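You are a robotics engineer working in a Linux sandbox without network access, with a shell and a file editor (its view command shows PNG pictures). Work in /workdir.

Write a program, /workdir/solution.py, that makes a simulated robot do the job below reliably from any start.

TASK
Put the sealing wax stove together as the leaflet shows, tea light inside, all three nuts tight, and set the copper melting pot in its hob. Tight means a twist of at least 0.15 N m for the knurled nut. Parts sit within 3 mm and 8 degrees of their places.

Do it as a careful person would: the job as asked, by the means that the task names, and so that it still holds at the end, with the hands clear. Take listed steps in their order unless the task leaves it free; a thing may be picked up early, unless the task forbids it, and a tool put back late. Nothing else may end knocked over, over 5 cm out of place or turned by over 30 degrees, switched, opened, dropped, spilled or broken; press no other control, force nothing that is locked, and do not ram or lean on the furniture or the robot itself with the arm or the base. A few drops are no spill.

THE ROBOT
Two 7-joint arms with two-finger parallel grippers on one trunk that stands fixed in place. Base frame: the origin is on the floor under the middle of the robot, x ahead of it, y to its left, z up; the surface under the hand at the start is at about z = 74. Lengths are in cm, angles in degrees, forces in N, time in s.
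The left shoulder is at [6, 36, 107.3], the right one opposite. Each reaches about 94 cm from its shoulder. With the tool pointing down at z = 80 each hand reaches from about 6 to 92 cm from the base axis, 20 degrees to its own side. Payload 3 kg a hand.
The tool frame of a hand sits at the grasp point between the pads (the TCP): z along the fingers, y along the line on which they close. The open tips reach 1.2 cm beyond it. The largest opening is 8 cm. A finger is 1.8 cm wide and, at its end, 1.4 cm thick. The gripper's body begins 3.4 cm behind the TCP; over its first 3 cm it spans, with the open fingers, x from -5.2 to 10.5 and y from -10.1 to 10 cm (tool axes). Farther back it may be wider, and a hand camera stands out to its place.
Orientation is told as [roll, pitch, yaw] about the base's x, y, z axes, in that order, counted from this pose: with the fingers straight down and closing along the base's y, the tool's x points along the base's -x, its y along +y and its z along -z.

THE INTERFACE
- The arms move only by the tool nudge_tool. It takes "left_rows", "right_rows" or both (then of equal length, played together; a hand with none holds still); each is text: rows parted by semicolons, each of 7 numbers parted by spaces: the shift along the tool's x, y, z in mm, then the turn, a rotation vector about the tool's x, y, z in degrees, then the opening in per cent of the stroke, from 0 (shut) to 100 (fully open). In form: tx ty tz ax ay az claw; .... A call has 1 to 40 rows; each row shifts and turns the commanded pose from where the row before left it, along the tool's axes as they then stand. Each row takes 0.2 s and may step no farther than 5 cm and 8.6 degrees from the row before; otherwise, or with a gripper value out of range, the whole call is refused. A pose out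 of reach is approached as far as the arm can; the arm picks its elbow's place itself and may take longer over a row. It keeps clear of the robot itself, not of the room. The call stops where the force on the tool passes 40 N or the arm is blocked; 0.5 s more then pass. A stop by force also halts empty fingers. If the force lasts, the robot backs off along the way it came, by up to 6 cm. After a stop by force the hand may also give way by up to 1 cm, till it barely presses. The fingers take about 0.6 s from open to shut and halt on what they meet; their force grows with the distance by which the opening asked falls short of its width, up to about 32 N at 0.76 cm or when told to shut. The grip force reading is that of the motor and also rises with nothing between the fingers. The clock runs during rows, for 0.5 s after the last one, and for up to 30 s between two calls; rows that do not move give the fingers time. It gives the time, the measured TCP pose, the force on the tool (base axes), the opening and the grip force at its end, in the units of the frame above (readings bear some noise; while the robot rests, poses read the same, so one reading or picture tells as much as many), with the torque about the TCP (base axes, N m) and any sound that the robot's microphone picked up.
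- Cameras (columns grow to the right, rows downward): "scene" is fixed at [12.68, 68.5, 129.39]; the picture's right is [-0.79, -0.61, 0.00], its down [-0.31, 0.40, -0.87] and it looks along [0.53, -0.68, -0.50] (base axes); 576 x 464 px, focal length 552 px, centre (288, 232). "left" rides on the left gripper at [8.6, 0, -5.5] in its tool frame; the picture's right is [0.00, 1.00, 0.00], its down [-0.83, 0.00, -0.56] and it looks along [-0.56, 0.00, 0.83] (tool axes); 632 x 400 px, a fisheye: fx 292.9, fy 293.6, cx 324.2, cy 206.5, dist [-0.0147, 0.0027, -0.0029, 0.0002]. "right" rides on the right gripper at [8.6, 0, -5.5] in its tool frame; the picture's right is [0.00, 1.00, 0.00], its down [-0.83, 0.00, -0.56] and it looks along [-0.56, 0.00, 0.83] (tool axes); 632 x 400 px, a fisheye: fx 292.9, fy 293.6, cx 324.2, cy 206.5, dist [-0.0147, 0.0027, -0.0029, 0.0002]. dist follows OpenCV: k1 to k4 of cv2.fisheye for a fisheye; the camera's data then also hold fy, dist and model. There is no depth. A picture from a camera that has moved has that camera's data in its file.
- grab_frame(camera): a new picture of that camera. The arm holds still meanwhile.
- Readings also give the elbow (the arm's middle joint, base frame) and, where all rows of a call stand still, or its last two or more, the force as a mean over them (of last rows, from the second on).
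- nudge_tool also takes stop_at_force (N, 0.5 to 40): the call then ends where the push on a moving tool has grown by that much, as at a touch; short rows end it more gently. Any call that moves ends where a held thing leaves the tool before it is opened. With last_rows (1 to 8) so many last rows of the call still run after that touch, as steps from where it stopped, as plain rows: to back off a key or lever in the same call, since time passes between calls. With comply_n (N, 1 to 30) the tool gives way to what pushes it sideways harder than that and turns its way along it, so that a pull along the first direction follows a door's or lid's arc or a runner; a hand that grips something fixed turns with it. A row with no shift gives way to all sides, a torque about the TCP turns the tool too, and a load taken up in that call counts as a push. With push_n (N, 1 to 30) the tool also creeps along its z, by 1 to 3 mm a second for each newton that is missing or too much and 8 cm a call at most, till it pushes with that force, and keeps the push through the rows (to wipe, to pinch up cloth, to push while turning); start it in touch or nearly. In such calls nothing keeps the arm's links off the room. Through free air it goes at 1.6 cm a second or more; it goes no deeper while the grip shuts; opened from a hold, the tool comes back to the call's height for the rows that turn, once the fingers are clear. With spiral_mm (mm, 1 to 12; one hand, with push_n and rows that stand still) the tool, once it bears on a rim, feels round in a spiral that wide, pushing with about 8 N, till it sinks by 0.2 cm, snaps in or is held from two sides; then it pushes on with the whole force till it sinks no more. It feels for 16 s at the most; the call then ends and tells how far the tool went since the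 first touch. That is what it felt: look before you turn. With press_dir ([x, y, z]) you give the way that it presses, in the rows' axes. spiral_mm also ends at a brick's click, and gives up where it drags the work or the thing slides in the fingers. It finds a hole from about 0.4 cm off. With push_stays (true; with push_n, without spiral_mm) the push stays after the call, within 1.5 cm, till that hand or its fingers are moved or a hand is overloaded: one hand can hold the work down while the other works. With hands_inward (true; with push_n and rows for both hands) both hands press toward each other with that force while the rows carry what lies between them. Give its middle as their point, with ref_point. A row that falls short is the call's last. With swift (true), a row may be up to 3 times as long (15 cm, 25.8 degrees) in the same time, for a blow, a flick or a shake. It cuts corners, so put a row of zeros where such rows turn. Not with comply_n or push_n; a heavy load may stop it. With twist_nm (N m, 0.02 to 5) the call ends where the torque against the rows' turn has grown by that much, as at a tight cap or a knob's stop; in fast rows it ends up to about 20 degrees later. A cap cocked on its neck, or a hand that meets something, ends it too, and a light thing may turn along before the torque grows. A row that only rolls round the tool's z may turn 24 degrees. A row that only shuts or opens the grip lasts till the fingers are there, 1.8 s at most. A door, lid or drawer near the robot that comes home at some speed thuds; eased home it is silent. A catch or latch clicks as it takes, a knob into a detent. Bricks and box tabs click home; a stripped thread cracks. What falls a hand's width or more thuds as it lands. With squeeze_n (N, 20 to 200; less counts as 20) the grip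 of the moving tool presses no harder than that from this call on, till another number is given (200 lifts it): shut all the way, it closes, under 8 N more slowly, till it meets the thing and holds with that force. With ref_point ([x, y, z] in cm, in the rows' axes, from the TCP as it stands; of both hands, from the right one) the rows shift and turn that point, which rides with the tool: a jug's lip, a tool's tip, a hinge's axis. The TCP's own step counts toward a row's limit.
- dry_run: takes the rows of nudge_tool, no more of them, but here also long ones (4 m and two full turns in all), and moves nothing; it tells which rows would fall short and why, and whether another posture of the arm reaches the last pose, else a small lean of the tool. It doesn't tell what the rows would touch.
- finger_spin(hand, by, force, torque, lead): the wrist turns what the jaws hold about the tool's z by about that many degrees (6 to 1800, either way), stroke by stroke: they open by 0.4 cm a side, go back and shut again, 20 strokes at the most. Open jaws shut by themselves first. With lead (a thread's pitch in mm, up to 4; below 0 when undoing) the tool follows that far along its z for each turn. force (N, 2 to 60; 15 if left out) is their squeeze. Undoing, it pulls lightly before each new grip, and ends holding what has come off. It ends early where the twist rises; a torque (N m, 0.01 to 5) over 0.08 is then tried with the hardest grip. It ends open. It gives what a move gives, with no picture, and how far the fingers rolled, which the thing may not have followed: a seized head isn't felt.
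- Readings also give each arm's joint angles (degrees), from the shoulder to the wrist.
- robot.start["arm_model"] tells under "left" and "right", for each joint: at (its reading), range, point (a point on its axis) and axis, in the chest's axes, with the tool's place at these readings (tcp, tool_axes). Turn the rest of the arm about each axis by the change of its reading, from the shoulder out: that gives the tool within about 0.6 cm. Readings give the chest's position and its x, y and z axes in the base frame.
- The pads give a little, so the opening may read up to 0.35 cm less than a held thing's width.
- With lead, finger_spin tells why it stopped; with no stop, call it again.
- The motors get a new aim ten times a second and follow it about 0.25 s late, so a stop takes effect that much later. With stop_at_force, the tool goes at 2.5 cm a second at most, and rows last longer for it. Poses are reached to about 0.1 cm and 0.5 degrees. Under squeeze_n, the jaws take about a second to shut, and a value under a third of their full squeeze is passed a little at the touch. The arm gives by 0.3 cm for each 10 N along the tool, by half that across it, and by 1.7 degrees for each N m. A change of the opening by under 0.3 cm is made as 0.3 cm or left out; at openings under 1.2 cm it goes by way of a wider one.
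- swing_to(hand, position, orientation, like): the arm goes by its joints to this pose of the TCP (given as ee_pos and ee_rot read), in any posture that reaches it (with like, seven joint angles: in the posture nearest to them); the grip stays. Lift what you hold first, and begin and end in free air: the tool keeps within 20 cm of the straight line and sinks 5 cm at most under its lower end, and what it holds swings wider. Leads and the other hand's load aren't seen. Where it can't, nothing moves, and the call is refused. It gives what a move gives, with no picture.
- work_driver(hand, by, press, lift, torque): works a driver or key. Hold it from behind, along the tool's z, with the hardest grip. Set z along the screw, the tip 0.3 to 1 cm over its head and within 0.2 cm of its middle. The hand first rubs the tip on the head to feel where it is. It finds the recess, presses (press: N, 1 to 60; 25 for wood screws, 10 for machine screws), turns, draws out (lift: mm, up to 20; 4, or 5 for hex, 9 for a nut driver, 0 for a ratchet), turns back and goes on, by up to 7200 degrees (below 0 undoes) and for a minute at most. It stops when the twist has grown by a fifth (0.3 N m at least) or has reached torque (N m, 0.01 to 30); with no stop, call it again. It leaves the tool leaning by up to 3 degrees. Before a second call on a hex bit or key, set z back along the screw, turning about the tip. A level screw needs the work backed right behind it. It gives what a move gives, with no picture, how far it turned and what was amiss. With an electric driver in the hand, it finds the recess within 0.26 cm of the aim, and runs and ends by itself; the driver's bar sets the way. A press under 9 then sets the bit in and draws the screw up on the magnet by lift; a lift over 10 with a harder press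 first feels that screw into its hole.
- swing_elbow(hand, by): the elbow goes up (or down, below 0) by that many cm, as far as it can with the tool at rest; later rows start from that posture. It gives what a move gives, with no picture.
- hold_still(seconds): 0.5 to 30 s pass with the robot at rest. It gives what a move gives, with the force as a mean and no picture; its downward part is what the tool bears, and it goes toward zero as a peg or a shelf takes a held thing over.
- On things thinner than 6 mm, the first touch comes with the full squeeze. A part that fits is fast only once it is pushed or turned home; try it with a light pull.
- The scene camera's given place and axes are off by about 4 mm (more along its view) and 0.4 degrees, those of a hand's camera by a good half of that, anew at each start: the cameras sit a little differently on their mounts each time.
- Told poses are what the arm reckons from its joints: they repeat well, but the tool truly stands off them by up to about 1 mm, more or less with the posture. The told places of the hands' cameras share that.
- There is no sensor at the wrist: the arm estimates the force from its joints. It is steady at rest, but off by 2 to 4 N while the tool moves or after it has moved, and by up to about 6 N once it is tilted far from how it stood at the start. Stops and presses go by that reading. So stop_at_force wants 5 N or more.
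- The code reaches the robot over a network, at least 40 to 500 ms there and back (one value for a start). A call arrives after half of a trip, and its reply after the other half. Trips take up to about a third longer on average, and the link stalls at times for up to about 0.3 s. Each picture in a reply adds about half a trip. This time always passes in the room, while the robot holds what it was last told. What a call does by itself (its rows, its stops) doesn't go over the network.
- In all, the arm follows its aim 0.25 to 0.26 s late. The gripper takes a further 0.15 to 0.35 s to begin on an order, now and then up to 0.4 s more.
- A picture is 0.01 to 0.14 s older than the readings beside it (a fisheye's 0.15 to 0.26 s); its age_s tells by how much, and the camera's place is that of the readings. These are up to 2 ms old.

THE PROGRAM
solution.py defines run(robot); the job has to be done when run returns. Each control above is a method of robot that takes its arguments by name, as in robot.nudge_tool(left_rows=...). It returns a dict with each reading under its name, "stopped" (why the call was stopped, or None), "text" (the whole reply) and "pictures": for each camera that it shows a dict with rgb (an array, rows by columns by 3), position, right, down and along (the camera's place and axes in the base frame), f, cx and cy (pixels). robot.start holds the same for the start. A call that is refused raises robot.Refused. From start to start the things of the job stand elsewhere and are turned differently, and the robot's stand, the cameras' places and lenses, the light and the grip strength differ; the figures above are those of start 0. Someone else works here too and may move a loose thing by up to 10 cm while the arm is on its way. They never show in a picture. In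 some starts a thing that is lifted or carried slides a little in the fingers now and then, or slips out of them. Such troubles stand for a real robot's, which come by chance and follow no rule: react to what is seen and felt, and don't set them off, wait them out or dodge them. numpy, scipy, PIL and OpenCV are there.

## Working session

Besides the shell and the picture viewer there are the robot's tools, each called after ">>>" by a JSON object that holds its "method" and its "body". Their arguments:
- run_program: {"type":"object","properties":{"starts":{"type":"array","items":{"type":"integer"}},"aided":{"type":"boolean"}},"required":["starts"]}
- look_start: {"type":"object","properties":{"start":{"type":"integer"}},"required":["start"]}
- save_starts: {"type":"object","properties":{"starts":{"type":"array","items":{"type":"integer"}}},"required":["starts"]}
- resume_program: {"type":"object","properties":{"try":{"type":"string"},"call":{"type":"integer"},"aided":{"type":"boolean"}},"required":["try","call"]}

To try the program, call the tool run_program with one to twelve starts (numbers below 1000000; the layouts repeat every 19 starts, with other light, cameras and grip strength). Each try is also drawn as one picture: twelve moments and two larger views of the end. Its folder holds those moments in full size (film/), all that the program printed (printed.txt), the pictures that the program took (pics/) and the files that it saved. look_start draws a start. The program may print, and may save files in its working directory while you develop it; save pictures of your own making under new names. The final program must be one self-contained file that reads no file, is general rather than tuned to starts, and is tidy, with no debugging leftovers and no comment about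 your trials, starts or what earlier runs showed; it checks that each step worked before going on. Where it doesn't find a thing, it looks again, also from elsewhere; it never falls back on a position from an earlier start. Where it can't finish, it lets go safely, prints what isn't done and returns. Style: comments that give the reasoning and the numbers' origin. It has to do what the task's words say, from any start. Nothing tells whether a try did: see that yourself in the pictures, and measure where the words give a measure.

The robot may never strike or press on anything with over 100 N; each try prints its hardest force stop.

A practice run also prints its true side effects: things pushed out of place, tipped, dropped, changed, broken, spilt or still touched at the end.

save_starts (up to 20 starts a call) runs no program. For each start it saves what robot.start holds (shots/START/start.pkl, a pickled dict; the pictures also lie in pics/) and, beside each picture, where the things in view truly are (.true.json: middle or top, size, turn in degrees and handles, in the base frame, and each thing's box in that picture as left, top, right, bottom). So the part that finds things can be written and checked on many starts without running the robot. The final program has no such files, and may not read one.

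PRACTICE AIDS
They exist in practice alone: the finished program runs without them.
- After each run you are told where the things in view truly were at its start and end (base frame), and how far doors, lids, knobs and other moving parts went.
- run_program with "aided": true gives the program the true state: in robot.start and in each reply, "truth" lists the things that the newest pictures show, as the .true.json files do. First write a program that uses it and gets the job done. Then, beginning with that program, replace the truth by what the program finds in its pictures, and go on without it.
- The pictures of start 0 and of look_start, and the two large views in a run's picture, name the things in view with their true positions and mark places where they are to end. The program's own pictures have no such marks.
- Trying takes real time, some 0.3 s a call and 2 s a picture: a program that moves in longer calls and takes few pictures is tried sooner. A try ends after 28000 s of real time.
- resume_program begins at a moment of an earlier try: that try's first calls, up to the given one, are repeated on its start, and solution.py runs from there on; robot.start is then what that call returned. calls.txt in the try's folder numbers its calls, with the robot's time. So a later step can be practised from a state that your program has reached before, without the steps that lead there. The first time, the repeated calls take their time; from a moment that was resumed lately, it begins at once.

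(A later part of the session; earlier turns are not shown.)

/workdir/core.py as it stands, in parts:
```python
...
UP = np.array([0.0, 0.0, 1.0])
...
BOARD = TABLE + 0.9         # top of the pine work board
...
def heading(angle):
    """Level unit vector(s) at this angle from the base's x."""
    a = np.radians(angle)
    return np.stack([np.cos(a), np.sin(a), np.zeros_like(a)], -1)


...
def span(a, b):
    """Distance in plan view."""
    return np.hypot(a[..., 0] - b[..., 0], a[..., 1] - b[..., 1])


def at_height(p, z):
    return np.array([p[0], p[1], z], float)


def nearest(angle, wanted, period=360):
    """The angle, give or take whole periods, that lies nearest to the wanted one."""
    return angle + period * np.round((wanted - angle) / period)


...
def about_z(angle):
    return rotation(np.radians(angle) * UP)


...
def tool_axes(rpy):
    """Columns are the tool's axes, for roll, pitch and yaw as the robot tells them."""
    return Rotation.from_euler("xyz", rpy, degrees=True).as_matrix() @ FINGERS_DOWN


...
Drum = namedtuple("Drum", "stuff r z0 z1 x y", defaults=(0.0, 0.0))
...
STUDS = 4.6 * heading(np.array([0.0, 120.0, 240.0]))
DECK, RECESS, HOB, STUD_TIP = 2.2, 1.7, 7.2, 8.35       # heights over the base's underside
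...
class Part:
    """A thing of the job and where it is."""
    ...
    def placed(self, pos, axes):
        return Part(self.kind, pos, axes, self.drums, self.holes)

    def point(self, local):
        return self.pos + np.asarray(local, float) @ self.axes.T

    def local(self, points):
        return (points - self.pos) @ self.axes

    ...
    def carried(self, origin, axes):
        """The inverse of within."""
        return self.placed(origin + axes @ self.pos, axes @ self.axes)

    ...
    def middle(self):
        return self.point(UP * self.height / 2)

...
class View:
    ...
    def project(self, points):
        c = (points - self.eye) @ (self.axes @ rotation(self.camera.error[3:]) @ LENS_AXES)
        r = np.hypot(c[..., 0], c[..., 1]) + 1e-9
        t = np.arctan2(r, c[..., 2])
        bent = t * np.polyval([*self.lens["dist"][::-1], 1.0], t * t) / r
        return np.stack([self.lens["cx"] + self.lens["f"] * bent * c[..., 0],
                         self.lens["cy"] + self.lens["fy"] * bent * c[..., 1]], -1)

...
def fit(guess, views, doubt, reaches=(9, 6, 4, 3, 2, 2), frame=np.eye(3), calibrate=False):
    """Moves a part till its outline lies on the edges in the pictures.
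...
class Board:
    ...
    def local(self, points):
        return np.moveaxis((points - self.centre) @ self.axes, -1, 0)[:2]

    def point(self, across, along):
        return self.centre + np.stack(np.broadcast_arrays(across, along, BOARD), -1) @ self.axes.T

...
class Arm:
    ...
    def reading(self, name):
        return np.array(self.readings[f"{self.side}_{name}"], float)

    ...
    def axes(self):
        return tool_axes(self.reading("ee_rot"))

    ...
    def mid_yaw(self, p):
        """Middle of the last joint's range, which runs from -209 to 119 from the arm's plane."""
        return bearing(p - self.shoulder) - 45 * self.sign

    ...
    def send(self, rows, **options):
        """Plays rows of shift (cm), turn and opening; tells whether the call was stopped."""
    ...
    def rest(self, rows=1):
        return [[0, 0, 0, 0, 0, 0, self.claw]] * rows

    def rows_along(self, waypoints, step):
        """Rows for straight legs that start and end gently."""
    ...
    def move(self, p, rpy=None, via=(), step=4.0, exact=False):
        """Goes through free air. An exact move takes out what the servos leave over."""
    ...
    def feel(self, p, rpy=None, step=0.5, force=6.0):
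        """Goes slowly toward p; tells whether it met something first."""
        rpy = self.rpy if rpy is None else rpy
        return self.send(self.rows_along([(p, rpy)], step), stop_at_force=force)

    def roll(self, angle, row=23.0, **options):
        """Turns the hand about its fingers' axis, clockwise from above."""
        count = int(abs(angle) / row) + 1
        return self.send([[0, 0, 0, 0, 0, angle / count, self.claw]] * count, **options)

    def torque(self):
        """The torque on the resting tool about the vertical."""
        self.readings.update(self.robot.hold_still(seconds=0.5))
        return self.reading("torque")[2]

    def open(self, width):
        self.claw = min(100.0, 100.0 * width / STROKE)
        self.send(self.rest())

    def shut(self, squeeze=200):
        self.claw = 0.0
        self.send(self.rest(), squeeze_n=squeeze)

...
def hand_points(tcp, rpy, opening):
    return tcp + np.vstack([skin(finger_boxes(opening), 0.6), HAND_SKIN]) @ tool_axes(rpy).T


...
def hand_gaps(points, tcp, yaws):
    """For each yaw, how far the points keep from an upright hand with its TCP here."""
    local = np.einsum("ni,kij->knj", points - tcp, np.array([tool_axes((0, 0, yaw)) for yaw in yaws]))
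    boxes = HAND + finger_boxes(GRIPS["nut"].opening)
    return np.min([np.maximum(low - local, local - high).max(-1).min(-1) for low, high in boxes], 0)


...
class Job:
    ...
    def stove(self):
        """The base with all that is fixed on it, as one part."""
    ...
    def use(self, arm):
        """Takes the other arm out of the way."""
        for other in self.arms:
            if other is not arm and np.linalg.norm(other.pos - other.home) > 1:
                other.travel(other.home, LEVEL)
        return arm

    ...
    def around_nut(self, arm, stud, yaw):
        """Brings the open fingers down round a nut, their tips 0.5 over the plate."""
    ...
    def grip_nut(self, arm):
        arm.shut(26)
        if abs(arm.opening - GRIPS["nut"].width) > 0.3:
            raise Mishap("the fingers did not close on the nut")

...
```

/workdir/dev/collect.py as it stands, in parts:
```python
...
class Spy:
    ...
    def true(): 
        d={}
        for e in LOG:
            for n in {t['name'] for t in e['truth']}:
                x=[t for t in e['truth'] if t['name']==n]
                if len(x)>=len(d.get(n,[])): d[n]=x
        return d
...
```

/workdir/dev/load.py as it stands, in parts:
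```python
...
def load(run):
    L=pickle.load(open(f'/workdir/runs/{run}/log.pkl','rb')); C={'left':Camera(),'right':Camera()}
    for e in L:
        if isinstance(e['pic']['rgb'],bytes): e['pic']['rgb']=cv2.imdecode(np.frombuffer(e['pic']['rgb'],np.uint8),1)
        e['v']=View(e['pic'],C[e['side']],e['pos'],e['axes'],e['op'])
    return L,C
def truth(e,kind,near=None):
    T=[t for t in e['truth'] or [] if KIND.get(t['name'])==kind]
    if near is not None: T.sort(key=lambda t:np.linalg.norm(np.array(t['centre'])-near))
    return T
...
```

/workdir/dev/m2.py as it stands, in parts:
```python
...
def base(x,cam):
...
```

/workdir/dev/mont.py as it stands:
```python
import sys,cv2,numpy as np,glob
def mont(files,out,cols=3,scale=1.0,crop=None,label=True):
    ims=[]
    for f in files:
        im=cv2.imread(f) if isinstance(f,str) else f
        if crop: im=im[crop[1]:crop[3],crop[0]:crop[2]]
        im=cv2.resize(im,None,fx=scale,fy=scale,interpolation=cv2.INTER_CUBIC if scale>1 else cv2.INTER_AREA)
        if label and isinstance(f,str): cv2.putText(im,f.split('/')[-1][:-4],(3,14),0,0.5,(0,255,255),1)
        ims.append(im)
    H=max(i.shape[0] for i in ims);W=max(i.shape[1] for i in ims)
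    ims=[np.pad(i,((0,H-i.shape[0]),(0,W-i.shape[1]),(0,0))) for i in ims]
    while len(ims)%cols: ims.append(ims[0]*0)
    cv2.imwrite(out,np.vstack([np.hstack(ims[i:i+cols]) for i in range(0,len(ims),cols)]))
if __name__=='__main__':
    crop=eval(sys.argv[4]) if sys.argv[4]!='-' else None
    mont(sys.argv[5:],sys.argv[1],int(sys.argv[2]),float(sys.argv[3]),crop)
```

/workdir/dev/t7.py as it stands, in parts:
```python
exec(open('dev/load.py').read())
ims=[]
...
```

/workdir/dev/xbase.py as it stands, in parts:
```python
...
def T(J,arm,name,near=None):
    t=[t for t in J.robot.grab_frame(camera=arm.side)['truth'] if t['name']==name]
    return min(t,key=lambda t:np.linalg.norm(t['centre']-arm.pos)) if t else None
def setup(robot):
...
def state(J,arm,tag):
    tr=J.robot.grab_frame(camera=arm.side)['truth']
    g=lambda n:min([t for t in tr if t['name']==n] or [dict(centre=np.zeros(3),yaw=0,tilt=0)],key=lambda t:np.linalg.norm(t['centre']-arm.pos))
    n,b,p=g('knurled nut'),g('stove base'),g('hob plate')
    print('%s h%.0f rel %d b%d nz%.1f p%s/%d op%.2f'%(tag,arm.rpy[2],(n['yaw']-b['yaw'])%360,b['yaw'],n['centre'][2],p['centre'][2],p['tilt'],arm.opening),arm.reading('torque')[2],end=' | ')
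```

```bash
cd /workdir; ls runs; grep -l finger_spin runs/*/calls.txt; for d in $(grep -l finger_spin runs/*/calls.txt); do echo $d; grep -n finger_spin $(dirname $d)/solution.py | head -5; tail -c 1500 $(dirname $d)/printed.txt; done
```

```text
002_start1
003_start0
004_start5
005_start5
006_start7
007_start3
008_start3
009_start3
010_start3
011_start3
012_start0
012_start1
012_start10
012_start12
012_start15
012_start18
012_start4
012_start7
013_start1
013_start2
013_start3
013_start5
013_start7
013_start9
014_start13
014_start2
014_start3
014_start7
015_start2
runs/008_start3/calls.txt
runs/009_start3/calls.txt
runs/010_start3/calls.txt
runs/011_start3/calls.txt
runs/008_start3/calls.txt
91:        r=b.last=robot.finger_spin(hand=h,by=720,lead=1.0,torque=0.2); say(r); b.show(h); tr(b,h,'nut','base')
 of: [150.0, -250.0]", "stopped in row 13 (right hand): the force on the tool changed by as much as was asked; the commanded pose now lies on the row's line, as far along as the tool got"]
   TRUE stove base [64.9, -9.7, 79.0] 78.0 0 {}
   TRUE knurled nut [64.9, -24.4, 75.6] -136.0 0 {}
   TRUE knurled nut [60.4, -8.7, 83.4] -33.0 0 {}
   TRUE knurled nut [76.8, -29.6, 75.6] -164.0 0 {}
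   SAY ['fingers rolled: 720.0', 'strokes: 6']
t178.8 right aim None pos [60.27, -8.65, 84.17] [-0.2, 0.4, 19.2] F [0.2, -1.3, -0.8] T [0.16, 0.05, -0.15] op 3.82 0.0
   TRUE stove base [64.7, -9.6, 79.0] 77.0 0 {}
   TRUE knurled nut [65.0, -24.4, 75.6] -136.0 0 {}
   TRUE knurled nut [60.2, -8.6, 83.2] -32.0 0 {}
   TRUE knurled nut [76.8, -29.6, 75.6] -164.0 0 {}
   SAY ['fingers rolled: 720.0', 'strokes: 6']
t230.0 right aim None pos [60.2, -8.59, 83.89] [-0.4, 0.5, 18.8] F [-1.0, -1.4, -0.5] T [0.19, -0.04, -0.01] op 3.78 0.2
   TRUE stove base [64.6, -9.6, 79.0] 77.0 0 {}
   TRUE knurled nut [65.0, -24.4, 75.6] -136.0 0 {}
   TRUE knurled nut [60.2, -8.6, 83.0] -27.0 0 {}
   TRUE knurled nut [76.8, -29.6, 75.6] -164.0 0 {}
   SAY ['fingers rolled: 720.0', 'strokes: 6']
t281.4 right aim None pos [60.07, -8.61, 83.72] [-1.4, 0.4, 18.4] F [-1.3, -0.3, 0.1] T [0.28, -0.12, -0.09] op 3.78 0.0
   TRUE stove base [64.6, -9.6, 79.0] 77.0 0 {}
   TRUE knurled nut [65.0, -24.4, 75.6] -136.0 0 {}
   TRUE knurled nut [60.1, -8.6, 82.8] -27.0 0 {}
   TRUE knurled nut [76.8, -29.6, 75.6] -164.0 0 {}
runs/009_start3/calls.txt
56:        r=b.last=robot.finger_spin(hand=h,by=720,lead=1.0,torque=0.25); say(r); print(r.keys()); b.show(h); tr(b,h,'nut','base','hob')
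, 'right_ee_pos', 'right_ee_rot', 'right_force', 'right_mean force', 'right_torque', 'right_opening', 'right_grasp_force', 'right_joint angles', 'right_elbow', 'chest position', 'chest axes', 'fingers rolled', 'strokes', 'truth', 'pictures'])
t312.3 right aim None pos [59.93, -8.85, 83.72] [-0.3, -1.0, -42.1] F [0.3, -0.4, 0.3] T [0.28, 0.09, -0.13] op 3.78 0.0
   TRUE stove base [55.1, -7.2, 78.9] -106.0 3 {}
   TRUE hob plate [55.0, -7.2, 81.7] 134.0 3 {}
   TRUE knurled nut [65.0, -24.4, 75.6] -136.0 0 {}
   TRUE knurled nut [59.4, -8.4, 82.8] 126.0 3 {}
   TRUE knurled nut [76.8, -29.6, 75.6] -164.0 0 {}
   SAY ['fingers rolled: 31.0', 'strokes: 1', 'stopped: the grip shut on nothing']
dict_keys(['stopped', 'text', 'time', 'left_ee_pos', 'left_ee_rot', 'left_force', 'left_mean force', 'left_torque', 'left_opening', 'left_grasp_force', 'left_joint angles', 'left_elbow', 'right_ee_pos', 'right_ee_rot', 'right_force', 'right_mean force', 'right_torque', 'right_opening', 'right_grasp_force', 'right_joint angles', 'right_elbow', 'chest position', 'chest axes', 'fingers rolled', 'strokes', 'truth', 'pictures'])
t330.3 right aim None pos [59.85, -8.88, 83.65] [-0.9, -1.0, -17.4] F [0.1, -1.5, -0.6] T [0.31, 0.11, 0.07] op 0.0 20.5
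   TRUE stove base [54.1, -5.9, 78.8] -105.0 9 {}
   TRUE hob plate [53.6, -6.0, 81.6] 134.0 8 {}
   TRUE knurled nut [65.0, -24.4, 75.6] -136.0 0 {}
   TRUE knurled nut [57.9, -7.2, 83.1] 126.0 9 {}
   TRUE knurled nut [76.8, -29.6, 75.6] -164.0 0 {}
runs/010_start3/calls.txt
ne
turn [60.34, -8.66, 83.46] [0.7, 0.0, -39.4] F [-2.5, -6.1, 17.8] T [0.45, -0.01, 0.45] 2.38 [('base', [63.8, -11.0, 79.2], 56.0), (' nut', [60.0, -8.3, 82.8], -82.0)] None
turn [60.25, -8.56, 83.47] [0.4, 0.0, -49.4] F [-4.2, -4.7, 19.0] T [0.2, 0.01, 0.27] 2.41 [('base', [63.8, -11.0, 79.2], 56.0), (' nut', [60.0, -8.2, 82.8], -88.0)] None
turn [60.13, -8.52, 83.43] [0.6, 0.1, -59.3] F [-6.0, -2.7, 19.5] T [0.24, -0.05, 0.29] 2.43 [('base', [63.8, -11.0, 79.2], 55.0), (' nut', [60.0, -8.2, 82.8], -92.0)] None
turn [60.03, -8.45, 83.46] [0.7, 0.2, -69.6] F [-10.8, -3.8, 21.4] T [0.17, -0.13, 0.17] 2.41 [('base', [63.8, -11.0, 79.1], 55.0), (' nut', [60.0, -8.3, 82.8], -92.0)] None
turn [60.15, -8.52, 83.3] [0.1, 0.0, -79.4] F [-4.5, -3.5, 16.8] T [0.14, 0.23, 0.19] 2.39 [('base', [63.7, -11.1, 79.0], 52.0), (' nut', [60.1, -8.3, 82.8], -95.0)] None
turn [60.23, -8.54, 83.29] [0.1, 0.0, -89.3] F [-1.8, -4.9, 18.0] T [0.28, 0.41, 0.28] 2.38 [('base', [63.4, -11.6, 79.0], 44.0), (' nut', [60.2, -8.3, 82.8], -104.0)] None
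turn [60.24, -8.54, 83.29] [0.1, 0.0, -99.2] F [-3.0, -3.5, 19.4] T [0.15, 0.23, 0.31] 2.38 [('base', [62.9, -12.1, 79.0], 35.0), (' nut', [60.3, -8.3, 82.8], -114.0)] None
t316.7 right aim None pos [60.24, -8.55, 83.29] [0.1, 0.0, -99.3] F [1.1, -1.1, 1.3] T [0.28, 0.11, 0.02] op 3.88 0.2
open [60.24, -8.55, 83.29] [0.1, 0.0, -99.3] F [1.1, -1.1, 1.3] T [0.28, 0.11, 0.02] 3.88 [('base', [62.9, -12.1, 79.0], 35.0), (' nut', [60.3, -8.3, 82.8], -114.0)] None
runs/011_start3/calls.txt
79:    r=b.last=robot.finger_spin(hand=h,by=60,lead=1.0,torque=0.3); say(r); st(b,h,'spin')
] [0.2, 0.0, 53.8] F [0.3, -0.4, -0.3] T [0.4, 0.18, 0.04] 2.38 LF [1.1, 0.9, 11.4] 0.03 [('base', [64.5, -9.6, 79.1], 76.0), (' nut', [60.1, -8.5, 82.8], -80.0)] stopped in row 3 (right hand): the torque grew by the amount asked; the commanded pose is  
t333.0 right aim None pos [60.05, -8.56, 83.68] [0.1, -0.1, 53.8] F [0.9, -2.3, -0.2] T [0.41, 0.21, 0.06] op 3.88 0.0
open [60.05, -8.56, 83.68] [0.1, -0.1, 53.8] F [0.9, -2.3, -0.2] T [0.41, 0.21, 0.06] 3.88 LF [0.1, 1.4, 11.5] 0.01 [('base', [64.5, -9.6, 79.0], 76.0), (' nut', [60.1, -8.5, 82.8], -80.0)] None 
t334.3 right aim [60.1 -8.6 83.7] pos [60.14, -8.62, 83.68] [0.1, 0.0, 65.1] F [1.3, -0.2, 0.3] T [0.29, 0.15, 0.02] op 3.88 0.0
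t335.6 right aim None pos [60.09, -8.61, 83.68] [0.2, 0.0, 65.1] F [-2.2, -0.4, 1.1] T [0.4, 0.11, 0.02] op 2.41 26.5
shut [60.09, -8.61, 83.68] [0.2, 0.0, 65.1] F [-2.2, -0.4, 1.1] T [0.4, 0.11, 0.02] 2.41 LF [0.8, 1.0, 12.4] -0.02 [('base', [64.6, -9.6, 79.1], 76.0), (' nut', [60.1, -8.5, 82.8], -80.0)] None 
t336.9 right aim None pos [60.09, -8.6, 83.69] [0.2, 0.0, 65.1] F [-0.2, -1.0, 1.5] T [0.4, 0.03, 0.01] op 3.82 0.1
t338.5 right aim [60.1 -8.6 83.7] pos [60.11, -8.64, 83.69] [-0.1, 0.1, 34.8] F [1.4, -1.8, 0.2] T [0.35, 0.21, -0.1] op 3.82 0.1
   SAY ['fingers rolled: 60.0', 'strokes: 2']
spin [59.99, -8.24, 83.81] [0.3, -0.4, 10.5] F [0.6, -1.5, 0.0] T [0.24, 0.17, -0.2] 3.84 LF [0.6, 4.3, 12.2] -0.12 [('base', [64.3, -9.5, 79.1], 74.0), (' nut', [60.0, -8.2, 82.9], -82.0)] None 
```

```bash
cd /workdir && grep -E 'MISHAP|STOP' runs/014_start13/trace.txt | tail -12 | cut -c1-330; grep -E 'MISHAP' runs/014_start3/trace.txt | tail -4 | cut -c1-330; grep -B1 'MISHAP in send' runs/014_start3/trace.txt | cut -c1-200;  python -c "
import cv2,glob
print(sorted(glob.glob('runs/014_start13/film/*')))"
```

```text
 963.5   #613 STOP row 3 (left hand): the torque grew by the amo 
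 970.7   #620 STOP row 4 (left hand): the torque grew by the amo 
 977.9   #627 STOP row 7 (left hand): the held thing left the to 
 981.3 !! MISHAP in send the part slipped out of the fingers pic 104 call 627 [(array([65.09,  5.12, 84.41]), array([   0.7,    1.9, -135.9]), 0.0), (array([59.32, -4.68, 83.53]), array([ -0.3, -41.9,  69.7]), 0.0)]
1017.2   #649 STOP row 9 (right hand): the arm was blocked (fore 
1020.4 !! MISHAP in move the hand met something on its way pic 110 call 649 [(array([63.82,  3.89, 83.79]), array([  -0.1,   -0.1, -114.1]), 3.95), (array([ 56.12, -38.09, 101.98]), array([ -0.1, -26.6,  44.7]), 0.5)]
1052.5   #670 STOP row 10 (right hand): the arm was blocked (for 
1055.7 !! MISHAP in move the hand met something on its way pic 116 call 670 [(array([63.83,  3.87, 83.81]), array([  -0.3,   -0.1, -113.8]), 3.95), (array([ 56.03, -38.02, 101.9 ]), array([ -0.4, -28.1,  48.1]), 1.52)]
1086.9   #690 STOP row 10 (right hand): the arm was blocked (for 
1090.2 !! MISHAP in move the hand met something on its way pic 122 call 690 [(array([63.78,  3.81, 83.84]), array([  -0.2,    0.1, -114. ]), 3.95), (array([ 55.95, -38.03, 101.87]), array([  0. , -29.2,  49.8]), 1.15)]
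1122.2   #711 STOP row 10 (right hand): the arm was blocked (for 
1125.5 !! MISHAP in move the hand met something on its way pic 128 call 711 [(array([63.84,  3.83, 83.81]), array([   0.2,   -0.3, -114.4]), 3.98), (array([ 56.07, -38.1 , 101.93]), array([ -0.2, -30.9,  52.1]), 0.95)]
1465.4 !! MISHAP in tighten the nut does not come tight pic 111 call 1079 [(array([64.89, -7.87, 86.83]), array([  1.1,  -1.4, -96.4]), 3.76), (array([ 55.9 , -38.04, 102.03]), array([ -0.3, -42.1,  55.3]), 0.0)]
1676.4 !! MISHAP in send the part slipped out of the fingers pic 117 call 1269 [(array([66.62, -6.06, 84.95]), array([   1.1,    1.3, -114.6]), 0.0), (array([ 59.29, -15.42,  83.48]), array([ -0.6, -41.8,  70.4]), 0.0)]
2049.4 !! MISHAP in tighten the nut does not come tight pic 123 call 1629 [(array([66.69, -7.6 , 86.79]), array([  0.9,  -1.9, -90.1]), 3.84), (array([ 56.07, -38.02, 102.07]), array([ -0.1, -42.1,  70.1]), 0.0)]
2225.4 !! MISHAP in send the part slipped out of the fingers pic 129 call 1784 [(array([67.98, -6.46, 84.41]), array([   0.5,    0.3, -132.8]), 0.0), (array([ 60.74, -15.34,  83.54]), array([ -0.5, -42. ,  70.3]), 0.0)]
1674.5   #1269 STOP row 5 (left hand): the held thing left the to 
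1676.4 !! MISHAP in send the part slipped out of the fingers pic 117 call 1269 [(array([66.62, -6.06, 84.95]), array([   1.1,    1.3, -114.6]), 0.0), (array([ 59.29, -15.42,  83.48]), array([ -0.6, -4
--
2221.9   #1784 STOP row 7 (left hand): the held thing left the to 
2225.4 !! MISHAP in send the part slipped out of the fingers pic 129 call 1784 [(array([67.98, -6.46, 84.41]), array([   0.5,    0.3, -132.8]), 0.0), (array([ 60.74, -15.34,  83.54]), array([ -0.5, -4
['runs/014_start13/film/00_0s.png', 'runs/014_start13/film/01_36s.png', 'runs/014_start13/film/02_76s.png', 'runs/014_start13/film/03_129s.png', 'runs/014_start13/film/04_188s.png', 'runs/014_start13/film/05_266s.png', 'runs/014_start13/film/06_372s.png', 'runs/014_start13/film/07_514s.png', 'runs/014_start13/film/08_669s.png', 'runs/014_start13/film/09_829s.png', 'runs/014_start13/film/10_971s.png', 'runs/014_start13/film/11_1131s.png']
```

View /workdir/runs/014_start13/film.png

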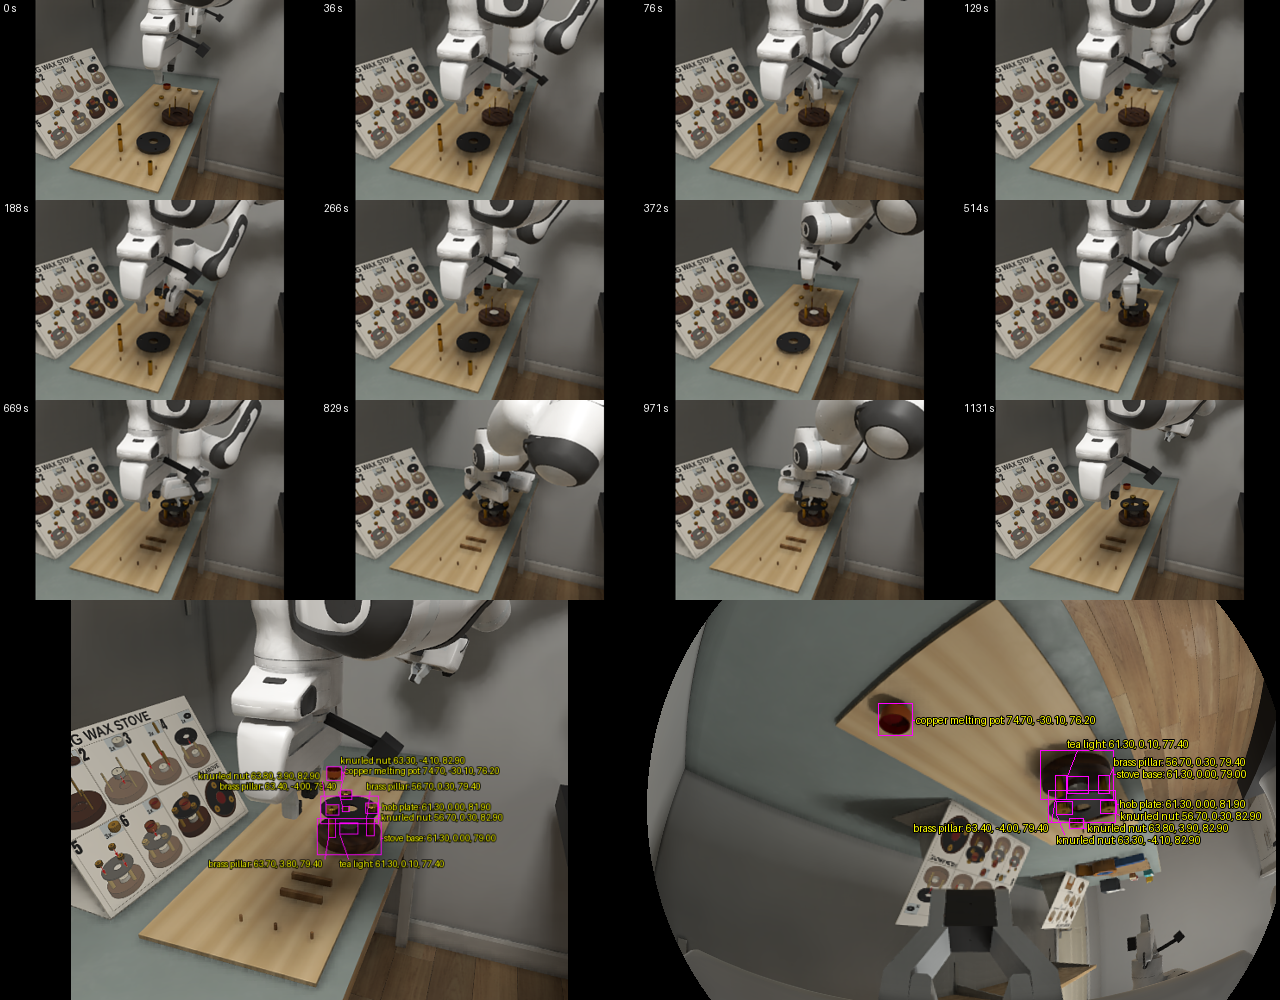

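```bash
cd /workdir && grep -rh "blocked" runs/014_start13/*.txt | head -3; cat > dev/t8.py <<'E'
exec(open('dev/load.py').read())
ims=[]
for run,idx in (('014_start13',2),('013_start9',2)):
    L,C=load(run); e=L[idx]; v=e['v']; im=(255*(v.lens['rgb'][:,:,::-1]/255.)**0.6).astype(np.uint8).copy()
    for y in range(-90,-20,10):
        for x in range(0,131,10):
            u=v.project(np.array([x,y,74. if x>45 else 0.])).astype(int); cv2.circle(im,tuple(u.tolist()),2,(0,0,255),-1)
            if x in(20,60,100): cv2.putText(im,'%d,%d'%(x,y),tuple(u.tolist()),0,.33,(0,255,255))
    ims.append(im)
mont(ims,'pics/wall.png',2,1.2)
E
python dev/t8.py
```

```text
1017.2   #649 STOP row 9 (right hand): the arm was blocked (fore 
1052.5   #670 STOP row 10 (right hand): the arm was blocked (for 
1086.9   #690 STOP row 10 (right hand): the arm was blocked (for 
```

View /workdir/pics/wall.png

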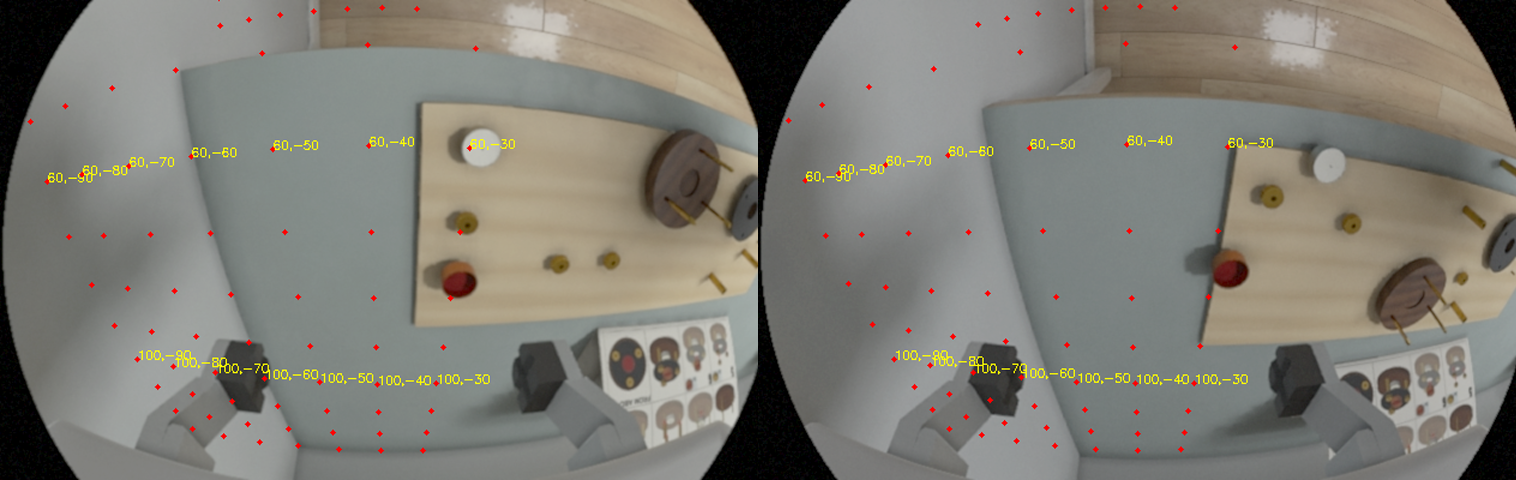

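```bash
cd /workdir && cat > dev/x2.py <<'E'
def run(robot):
    J=setup(robot); w,h=J.arms; import time
    t0=time.time()
    def el(a): print(a.side,'elbow',a.reading('elbow'),a.reading('joint angles').round())
    el(w); el(h); J.use(w); tcp=J.around_nut(w,0,w.mid_yaw(J.base.pos)+100)
    J.grip_nut(w); w.roll(250); w.open(3.8); state(J,w,'run'); w.move(tcp,(0,0,-60.)); el(w)
    rpy=np.array([0,-58.,60]); spot=J.base.point(STUDS[2]+UP*(HOB+1.5)); press=spot-tool_axes(rpy)@(0.9,0,1.2)
    print('gap',hand_gaps(hand_points(press,rpy,0.),tcp,np.arange(-200,-20,15)),'low',hand_points(press,rpy,0.)[:,2].min())
    outside=press-12*heading(rpy[2])+8*UP
    h.claw=0.; h.move(outside+4*UP,(0,0,60.)); el(h)
    rows=h.rows_along([(outside,rpy)],4); text="; ".join(" ".join(f"{v:.3f}" for v in (*(10*np.array(r[:3])),*r[3:])) for r in rows)
    print(robot.dry_run(right_rows=text)['text'][:600])
    w.move(tcp,(0,0,-120.))
    h.move(press+1.5*UP,rpy,via=[(outside,rpy)],exact=True); h.feel(press-.6*UP,rpy,step=.2); print(h.pos-press); el(h)
    h.send(h.rest(3),push_n=12,push_stays=True,press_dir=(h.axes.T@-UP).round(3).tolist())
    for k,(sw,tw,sq) in enumerate([(60,.25,26),(60,.25,26),(60,.25,26),(25,0,26),(25,0,26),(40,0,26),(25,0,200),(60,.25,26)]):
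        w.move(tcp,(0,0,-100.),exact=True); w.shut(sq); z=w.reading('torque')[2]
        r=w.roll(sw,row=8.0,**(dict(twist_nm=tw) if tw else {})); a=w.reading('torque')[2]; state(J,w,'%s %s'%(sw,r)); b=w.torque(); f=h.reading('force'); w.open(3.8)
        print(z,a,b,w.reading('torque')[2],w.torque(),'hf',f-h.reading('force'),w.pos-tcp,'t%.0f'%(time.time()-t0))
    state(J,w,'end')
E
cat core.py dev/xbase.py dev/x2.py > solution.py
```

```text
(no output)
```

>>> {"method": "resume_program", "body": {"try": "014_start2", "call": 425, "aided": true}}

```text
start 2: the program ran to its end; ended at 805 s after 90 calls; force stops 0; side effects: stove nut is still touched; picture: runs/016_start2/film.png
truly, at the start (base frame, cm): stove base middle [65.5, 5.6, 79.0], turned 50.0 degrees; tea light middle [71.7, -30.3, 75.7], turned 9.0 degrees; brass pillar middle [57.6, 30.2, 76.3], turned -99.0 degrees; brass pillar middle [81.6, 5.7, 77.2], turned -96.0 degrees; brass pillar middle [68.1, 40.2, 77.2], turned 103.0 degrees; hob plate middle [68.0, 22.0, 76.5], turned -90.0 degrees; copper melting pot middle [78.0, -16.7, 76.2], turned 76.0 degrees; knurled nut middle [82.6, -10.3, 75.6], turned -81.0 degrees; knurled nut middle [81.0, -22.7, 75.6], turned -136.0 degrees; knurled nut middle [67.4, -17.3, 75.6], turned -147.0 degrees
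truly, at the end (base frame, cm): stove base middle [65.2, 6.4, 79.0], turned 36.0 degrees; tea light middle [65.2, 6.3, 77.4], turned 75.0 degrees; brass pillar middle [62.5, 10.0, 79.4], turned -159.0 degrees; brass pillar middle [69.8, 6.8, 79.4], turned -112.0 degrees; brass pillar middle [63.4, 2.1, 79.4], turned 68.0 degrees; hob plate middle [65.2, 6.3, 81.9], turned -84.0 degrees; knurled nut middle [62.5, 10.1, 82.9], turned -61.0 degrees; knurled nut middle [63.3, 2.2, 82.9], turned -96.0 degrees; knurled nut middle [69.8, 6.8, 82.8], turned -168.0 degrees; stove work board middle [74.1, 4.1, 75.1], turned -90.0 degrees; stove leaflet middle [103.2, 11.0, 87.3], turned -99.0 degrees
left elbow [ 36.1   36.8  119.91] [-14.  57.  50.  87. -49.  58. -83.]
right elbow [ 10.2   -5.19 117.41] [-84. -64. 118. 111. 126.  35. -83.]
run h-222 rel 284 b45 nz82.8 p81.9/0 op3.77 0.07 | left elbow [ 35.2   34.31 121.8 ] [ -7.  52.  40.  88. -38.  54. -15.]
gap [-0.97  0.01  0.22  1.39  2.24  2.78  2.5   2.12  0.76 -0.41 -0.96 -0.92] low 77.93872497883306
right elbow [ 11.71 -11.98 128.7 ] [-84. -45. 101. 114.  49.  66. -65.]
every row is in reach
[ 0.04 -0.05  0.02]
right elbow [ 19.   -10.9  123.71] [-104.  -50.  129.  113.  134.   54. -124.]
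60 False h-160 rel 235 b39 nz82.8 p81.9/1 op2.38 -0.13 | -0.02 -0.13 -0.12 -0.13 -0.13 hf [ 0.3  0.1 -0.2] [0.01 0.03 0.03] t133
60 False h-160 rel 177 b38 nz82.8 p81.9/0 op2.38 -0.09 | -0.03 -0.09 -0.08 -0.13 -0.13 hf [-0.1  0.1  0.2] [0.   0.02 0.04] t175
60 True h-124 rel 160 b37 nz82.8 p81.9/0 op2.38 -0.03 | -0.07 -0.03 -0.03 -0.11 -0.11 hf [ 0.1  0.  -0.3] [0.05 0.04 0.06] t209
25 False h-125 rel 159 b37 nz82.8 p81.9/0 op2.41 0.13 | -0.02 0.13 0.05 -0.07 -0.07 hf [-0.2 -0.2  0.3] [ 0.01 -0.02 -0.02] t233
25 False h-125 rel 159 b36 nz82.8 p81.9/0 op2.38 0.12 | -0.04 0.12 0.06 -0.09 -0.09 hf [-0.3  0.  -2.1] [ 0.07 -0.01 -0.01] t264
40 False h-140 rel 159 b36 nz82.8 p81.9/0 op2.41 -0.05 | 0.06 -0.05 -0.02 -0.14 -0.15 hf [ 0.1 -0.3 -1.7] [ 0.11 -0.03  0.07] t297
25 False h-124 rel 157 b35 nz82.8 p81.9/0 op2.35 0.33 | -0.05 0.33 0.25 0.1 0.1 hf [-0.4 -0.2  0.2] [ 0.13 -0.07  0.06] t332
60 True h-104 rel 156 b36 nz82.8 p81.9/0 op2.41 -0.13 | -0.17 -0.13 -0.14 -0.1 -0.09 hf [-0.1  0.2  0.1] [0.02 0.04 0.02] t359
end h-104 rel 156 b36 nz82.8 p81.9/0 op3.81 -0.09 |
```

```bash
cd /workdir && cat > dev/t9.py <<'E'
exec(open('dev/load.py').read()); exec(open('core.py').read())
R=[]
for run in sorted(glob.glob('runs/01[34]_start*')):
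    L,C=load(run[5:])
    for i,e in enumerate(L):
        if e['tag']!='watch' or e['held'][0]=='base' or e['pos'][2]<84 or span(e['pos'],e['base'][0])>7: continue
        v=e['v']; v.camera.error=e['err']; held=Part(*e['held']).carried(e['pos'],e['axes']); v.cover=[held]
        J=Job.__new__(Job); J.base=Part('base',*e['base']); J.mounted=e['mounted']
        tb=truth(e,'base'); th=truth(e,held.kind,held.middle)
        if not tb or not th: continue
        tb=tb[0]; th=th[0]; eh=held.middle-th['centre']
        if np.linalg.norm(eh[:2])>.3: continue
        yaw=nearest(tb['yaw']+90,J.base.yaw,120); true=Part('base',at_height(tb['centre'],BOARD),about_z(yaw)); loc=J.base.local(held.middle)
        row=[(J.base.point(loc)-true.point(loc)-eh)@e['axes']]; sup=[]
        for d in (np.array([.3,.3,1e-3,1e-4,1e-4,.03]),np.array([.3,.3,.1,1e-4,1e-4,.03]),np.array([.3,.3,.1,.005,.005,.03])):
            f=fit(J.stove(),[v],d,(7,5,3,2,2)); row.append((f.point(loc)-true.point(loc)-eh)@e['axes']); sup.append(f.support)
        R.append((held.kind,np.array(row)[:,:2],sup[0]))
for k in ('tea light','pillar','plate','nut'):
    A=np.array([r[1] for r in R if r[0]==k]); print(k,len(A),'sup',np.sort([r[2] for r in R if r[0]==k])[[0,1,-1]])
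    A=np.concatenate([A,(A[:,:1]+A[:,1:2])/2,(A[:,:1]+A[:,2:3])/2],1)
    print('  mean',A.mean(0).round(2).tolist()); print('  rms ',np.sqrt((A**2).mean(0)).round(2).tolist()); print('  max ',np.linalg.norm(A,axis=2).max(0))
E
python dev/t9.py
```

```text
tea light 11 sup [0.77 0.79 0.95]
  mean [[-0.0, -0.01], [-0.02, -0.01], [-0.01, -0.01], [0.0, -0.01], [-0.01, -0.01], [-0.01, -0.01]]
  rms  [[0.05, 0.04], [0.06, 0.05], [0.05, 0.05], [0.05, 0.05], [0.05, 0.04], [0.05, 0.04]]
  max  [0.11 0.12 0.11 0.11 0.11 0.11]
pillar 30 sup [0.78 0.82 0.95]
  mean [[0.02, -0.02], [0.02, 0.0], [0.02, 0.0], [0.02, 0.01], [0.02, -0.01], [0.02, -0.01]]
  rms  [[0.07, 0.06], [0.07, 0.06], [0.07, 0.06], [0.06, 0.06], [0.07, 0.05], [0.07, 0.05]]
  max  [0.19 0.18 0.18 0.16 0.15 0.15]
plate 10 sup [0.7  0.84 0.9 ]
  mean [[0.0, 0.01], [-0.01, 0.02], [-0.01, 0.02], [-0.01, 0.02], [-0.01, 0.01], [-0.01, 0.01]]
  rms  [[0.05, 0.05], [0.04, 0.05], [0.04, 0.05], [0.04, 0.06], [0.04, 0.05], [0.04, 0.05]]
  max  [0.11 0.12 0.12 0.13 0.11 0.11]
nut 10 sup [0.54 0.57 0.77]
  mean [[-0.02, 0.05], [-0.05, 0.02], [-0.03, 0.02], [-0.03, 0.01], [-0.03, 0.04], [-0.02, 0.04]]
  rms  [[0.05, 0.06], [0.07, 0.05], [0.05, 0.06], [0.06, 0.05], [0.05, 0.05], [0.05, 0.06]]
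  max  [0.13 0.14 0.12 0.1  0.11 0.12]
```

```bash
cd /workdir && cat > dev/t10.py <<'E'
exec(open('dev/load.py').read()); exec(open('core.py').read())
def watch(held,v):
    if held.kind=='tea light': held=Part(held.kind,held.pos,held.axes,[Drum('any',1.85,0,1.53)])
    start=held.carried(v.tcp,v.axes); best=[]
    for drop in np.arange(-.2,1.3,.2):
        g=start.placed(start.pos-drop*UP,start.axes)
        f=fit(g,[v],np.array([.04,.04,.15,.01,.05,.03]),(4,3,2,2),frame=v.axes); best.append(f)
    f=max(best,key=lambda p:p.support); return f,start,best
R={}
for run in sorted(glob.glob('runs/01[34]_start*')):
    L,C=load(run[5:]); h0=None
    for i,e in enumerate(L):
        if e['tag']!='watch': continue
        v=e['v']; v.camera.error=e['err']; held=Part(*e['held'])
        if L[i-1]['tag']=='examine': h0=held
        f,st,best=watch(h0,v); th=truth(e,held.kind,st.middle)
        if not th: continue
        d=(f.middle-st.middle)@v.axes; ang=Rotation.from_matrix(st.axes.T@f.axes).magnitude()*57.3
        R.setdefault((held.kind,L[i-1]['tag']=='examine'),[]).append([*d,ang,f.support])
        if np.linalg.norm(d)>.2 or ang>3 or f.support<.55: print(run[5:],i,held.kind,d,'%.1f'%ang,'true dz %.2f'%(th[0]['centre'][2]-st.middle[2]),np.array([b.support for b in best]))
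for k in sorted(R): A=np.array(R[k]); print(k,len(A),'mean',A.mean(0),'sd',A.std(0),'min sup %.2f'%A[:,4].min())
E
python dev/t10.py
```

```text
013_start1 13 base [ 0.18 -0.08  0.06] 1.1 true dz -0.30 [0.75 0.93 0.93 0.93 0.79 0.54 0.52 0.49]
013_start1 28 tea light [ 0.03  0.01 -0.22] 0.4 true dz 0.03 [0.94 0.94 0.33 0.32 0.22 0.22 0.05 0.11]
013_start1 31 tea light [ 0.06 -0.   -0.24] 1.0 true dz 0.01 [0.86 0.85 0.5  0.26 0.26 0.29 0.25 0.12]
013_start7 53 plate [-0.01  0.02  0.29] 1.3 true dz -0.35 [0.15 0.34 0.89 0.89 0.43 0.15 0.07 0.06]
014_start13 37 tea light [ 0.05 -0.    0.34] 0.2 true dz -0.41 [0.36 0.63 0.91 0.91 0.91 0.12 0.07 0.09]
014_start13 84 nut [-0.06 -0.02 -0.04] 3.7 true dz -0.05 [0.81 0.82 0.81 0.09 0.11 0.1  0.09 0.08]
014_start2 21 tea light [-0.02 -0.02 -0.14] 3.1 true dz 0.08 [0.67 0.82 0.13 0.14 0.15 0.19 0.2  0.1 ]
014_start3 93 nut [-0.02  0.02  0.38] 3.2 true dz -0.46 [0.14 0.81 0.82 0.82 0.82 0.8  0.14 0.19]
014_start7 64 nut [-0.08  0.01 -0.07] 4.0 true dz 0.02 [0.73 0.73 0.26 0.29 0.21 0.07 0.1  0.06]
014_start7 67 nut [-0.1   0.02 -0.06] 4.9 true dz 0.10 [0.73 0.7  0.31 0.27 0.2  0.07 0.12 0.12]
('base', False) 5 mean [ 0.   -0.01  0.01  0.61  0.9 ] sd [0.1  0.04 0.06 0.27 0.03] min sup 0.85
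('base', True) 5 mean [-0.01 -0.01  0.01  0.58  0.9 ] sd [0.1  0.03 0.06 0.25 0.03] min sup 0.86
('nut', False) 12 mean [-0.06 -0.   -0.02  2.79  0.8 ] sd [0.02 0.02 0.12 1.01 0.04] min sup 0.73
('nut', True) 10 mean [-0.04 -0.01 -0.07  2.04  0.82] sd [0.02 0.02 0.03 0.62 0.07] min sup 0.67
('pillar', False) 30 mean [ 0.01 -0.   -0.07  0.53  0.91] sd [0.01 0.02 0.08 0.29 0.04] min sup 0.82
('pillar', True) 30 mean [-0.   -0.   -0.1   0.61  0.92] sd [0.01 0.02 0.03 0.27 0.03] min sup 0.86
('plate', False) 10 mean [-0.05  0.02  0.    0.53  0.82] sd [0.04 0.01 0.1  0.31 0.04] min sup 0.74
('plate', True) 10 mean [-0.05  0.02 -0.04  0.42  0.63] sd [0.04 0.01 0.04 0.17 0.05] min sup 0.57
('tea light', False) 11 mean [ 0.01  0.   -0.09  0.82  0.88] sd [0.03 0.01 0.17 1.   0.03] min sup 0.81
('tea light', True) 10 mean [ 0.02  0.   -0.16  1.88  0.85] sd [0.02 0.01 0.03 0.9  0.06] min sup 0.78
```

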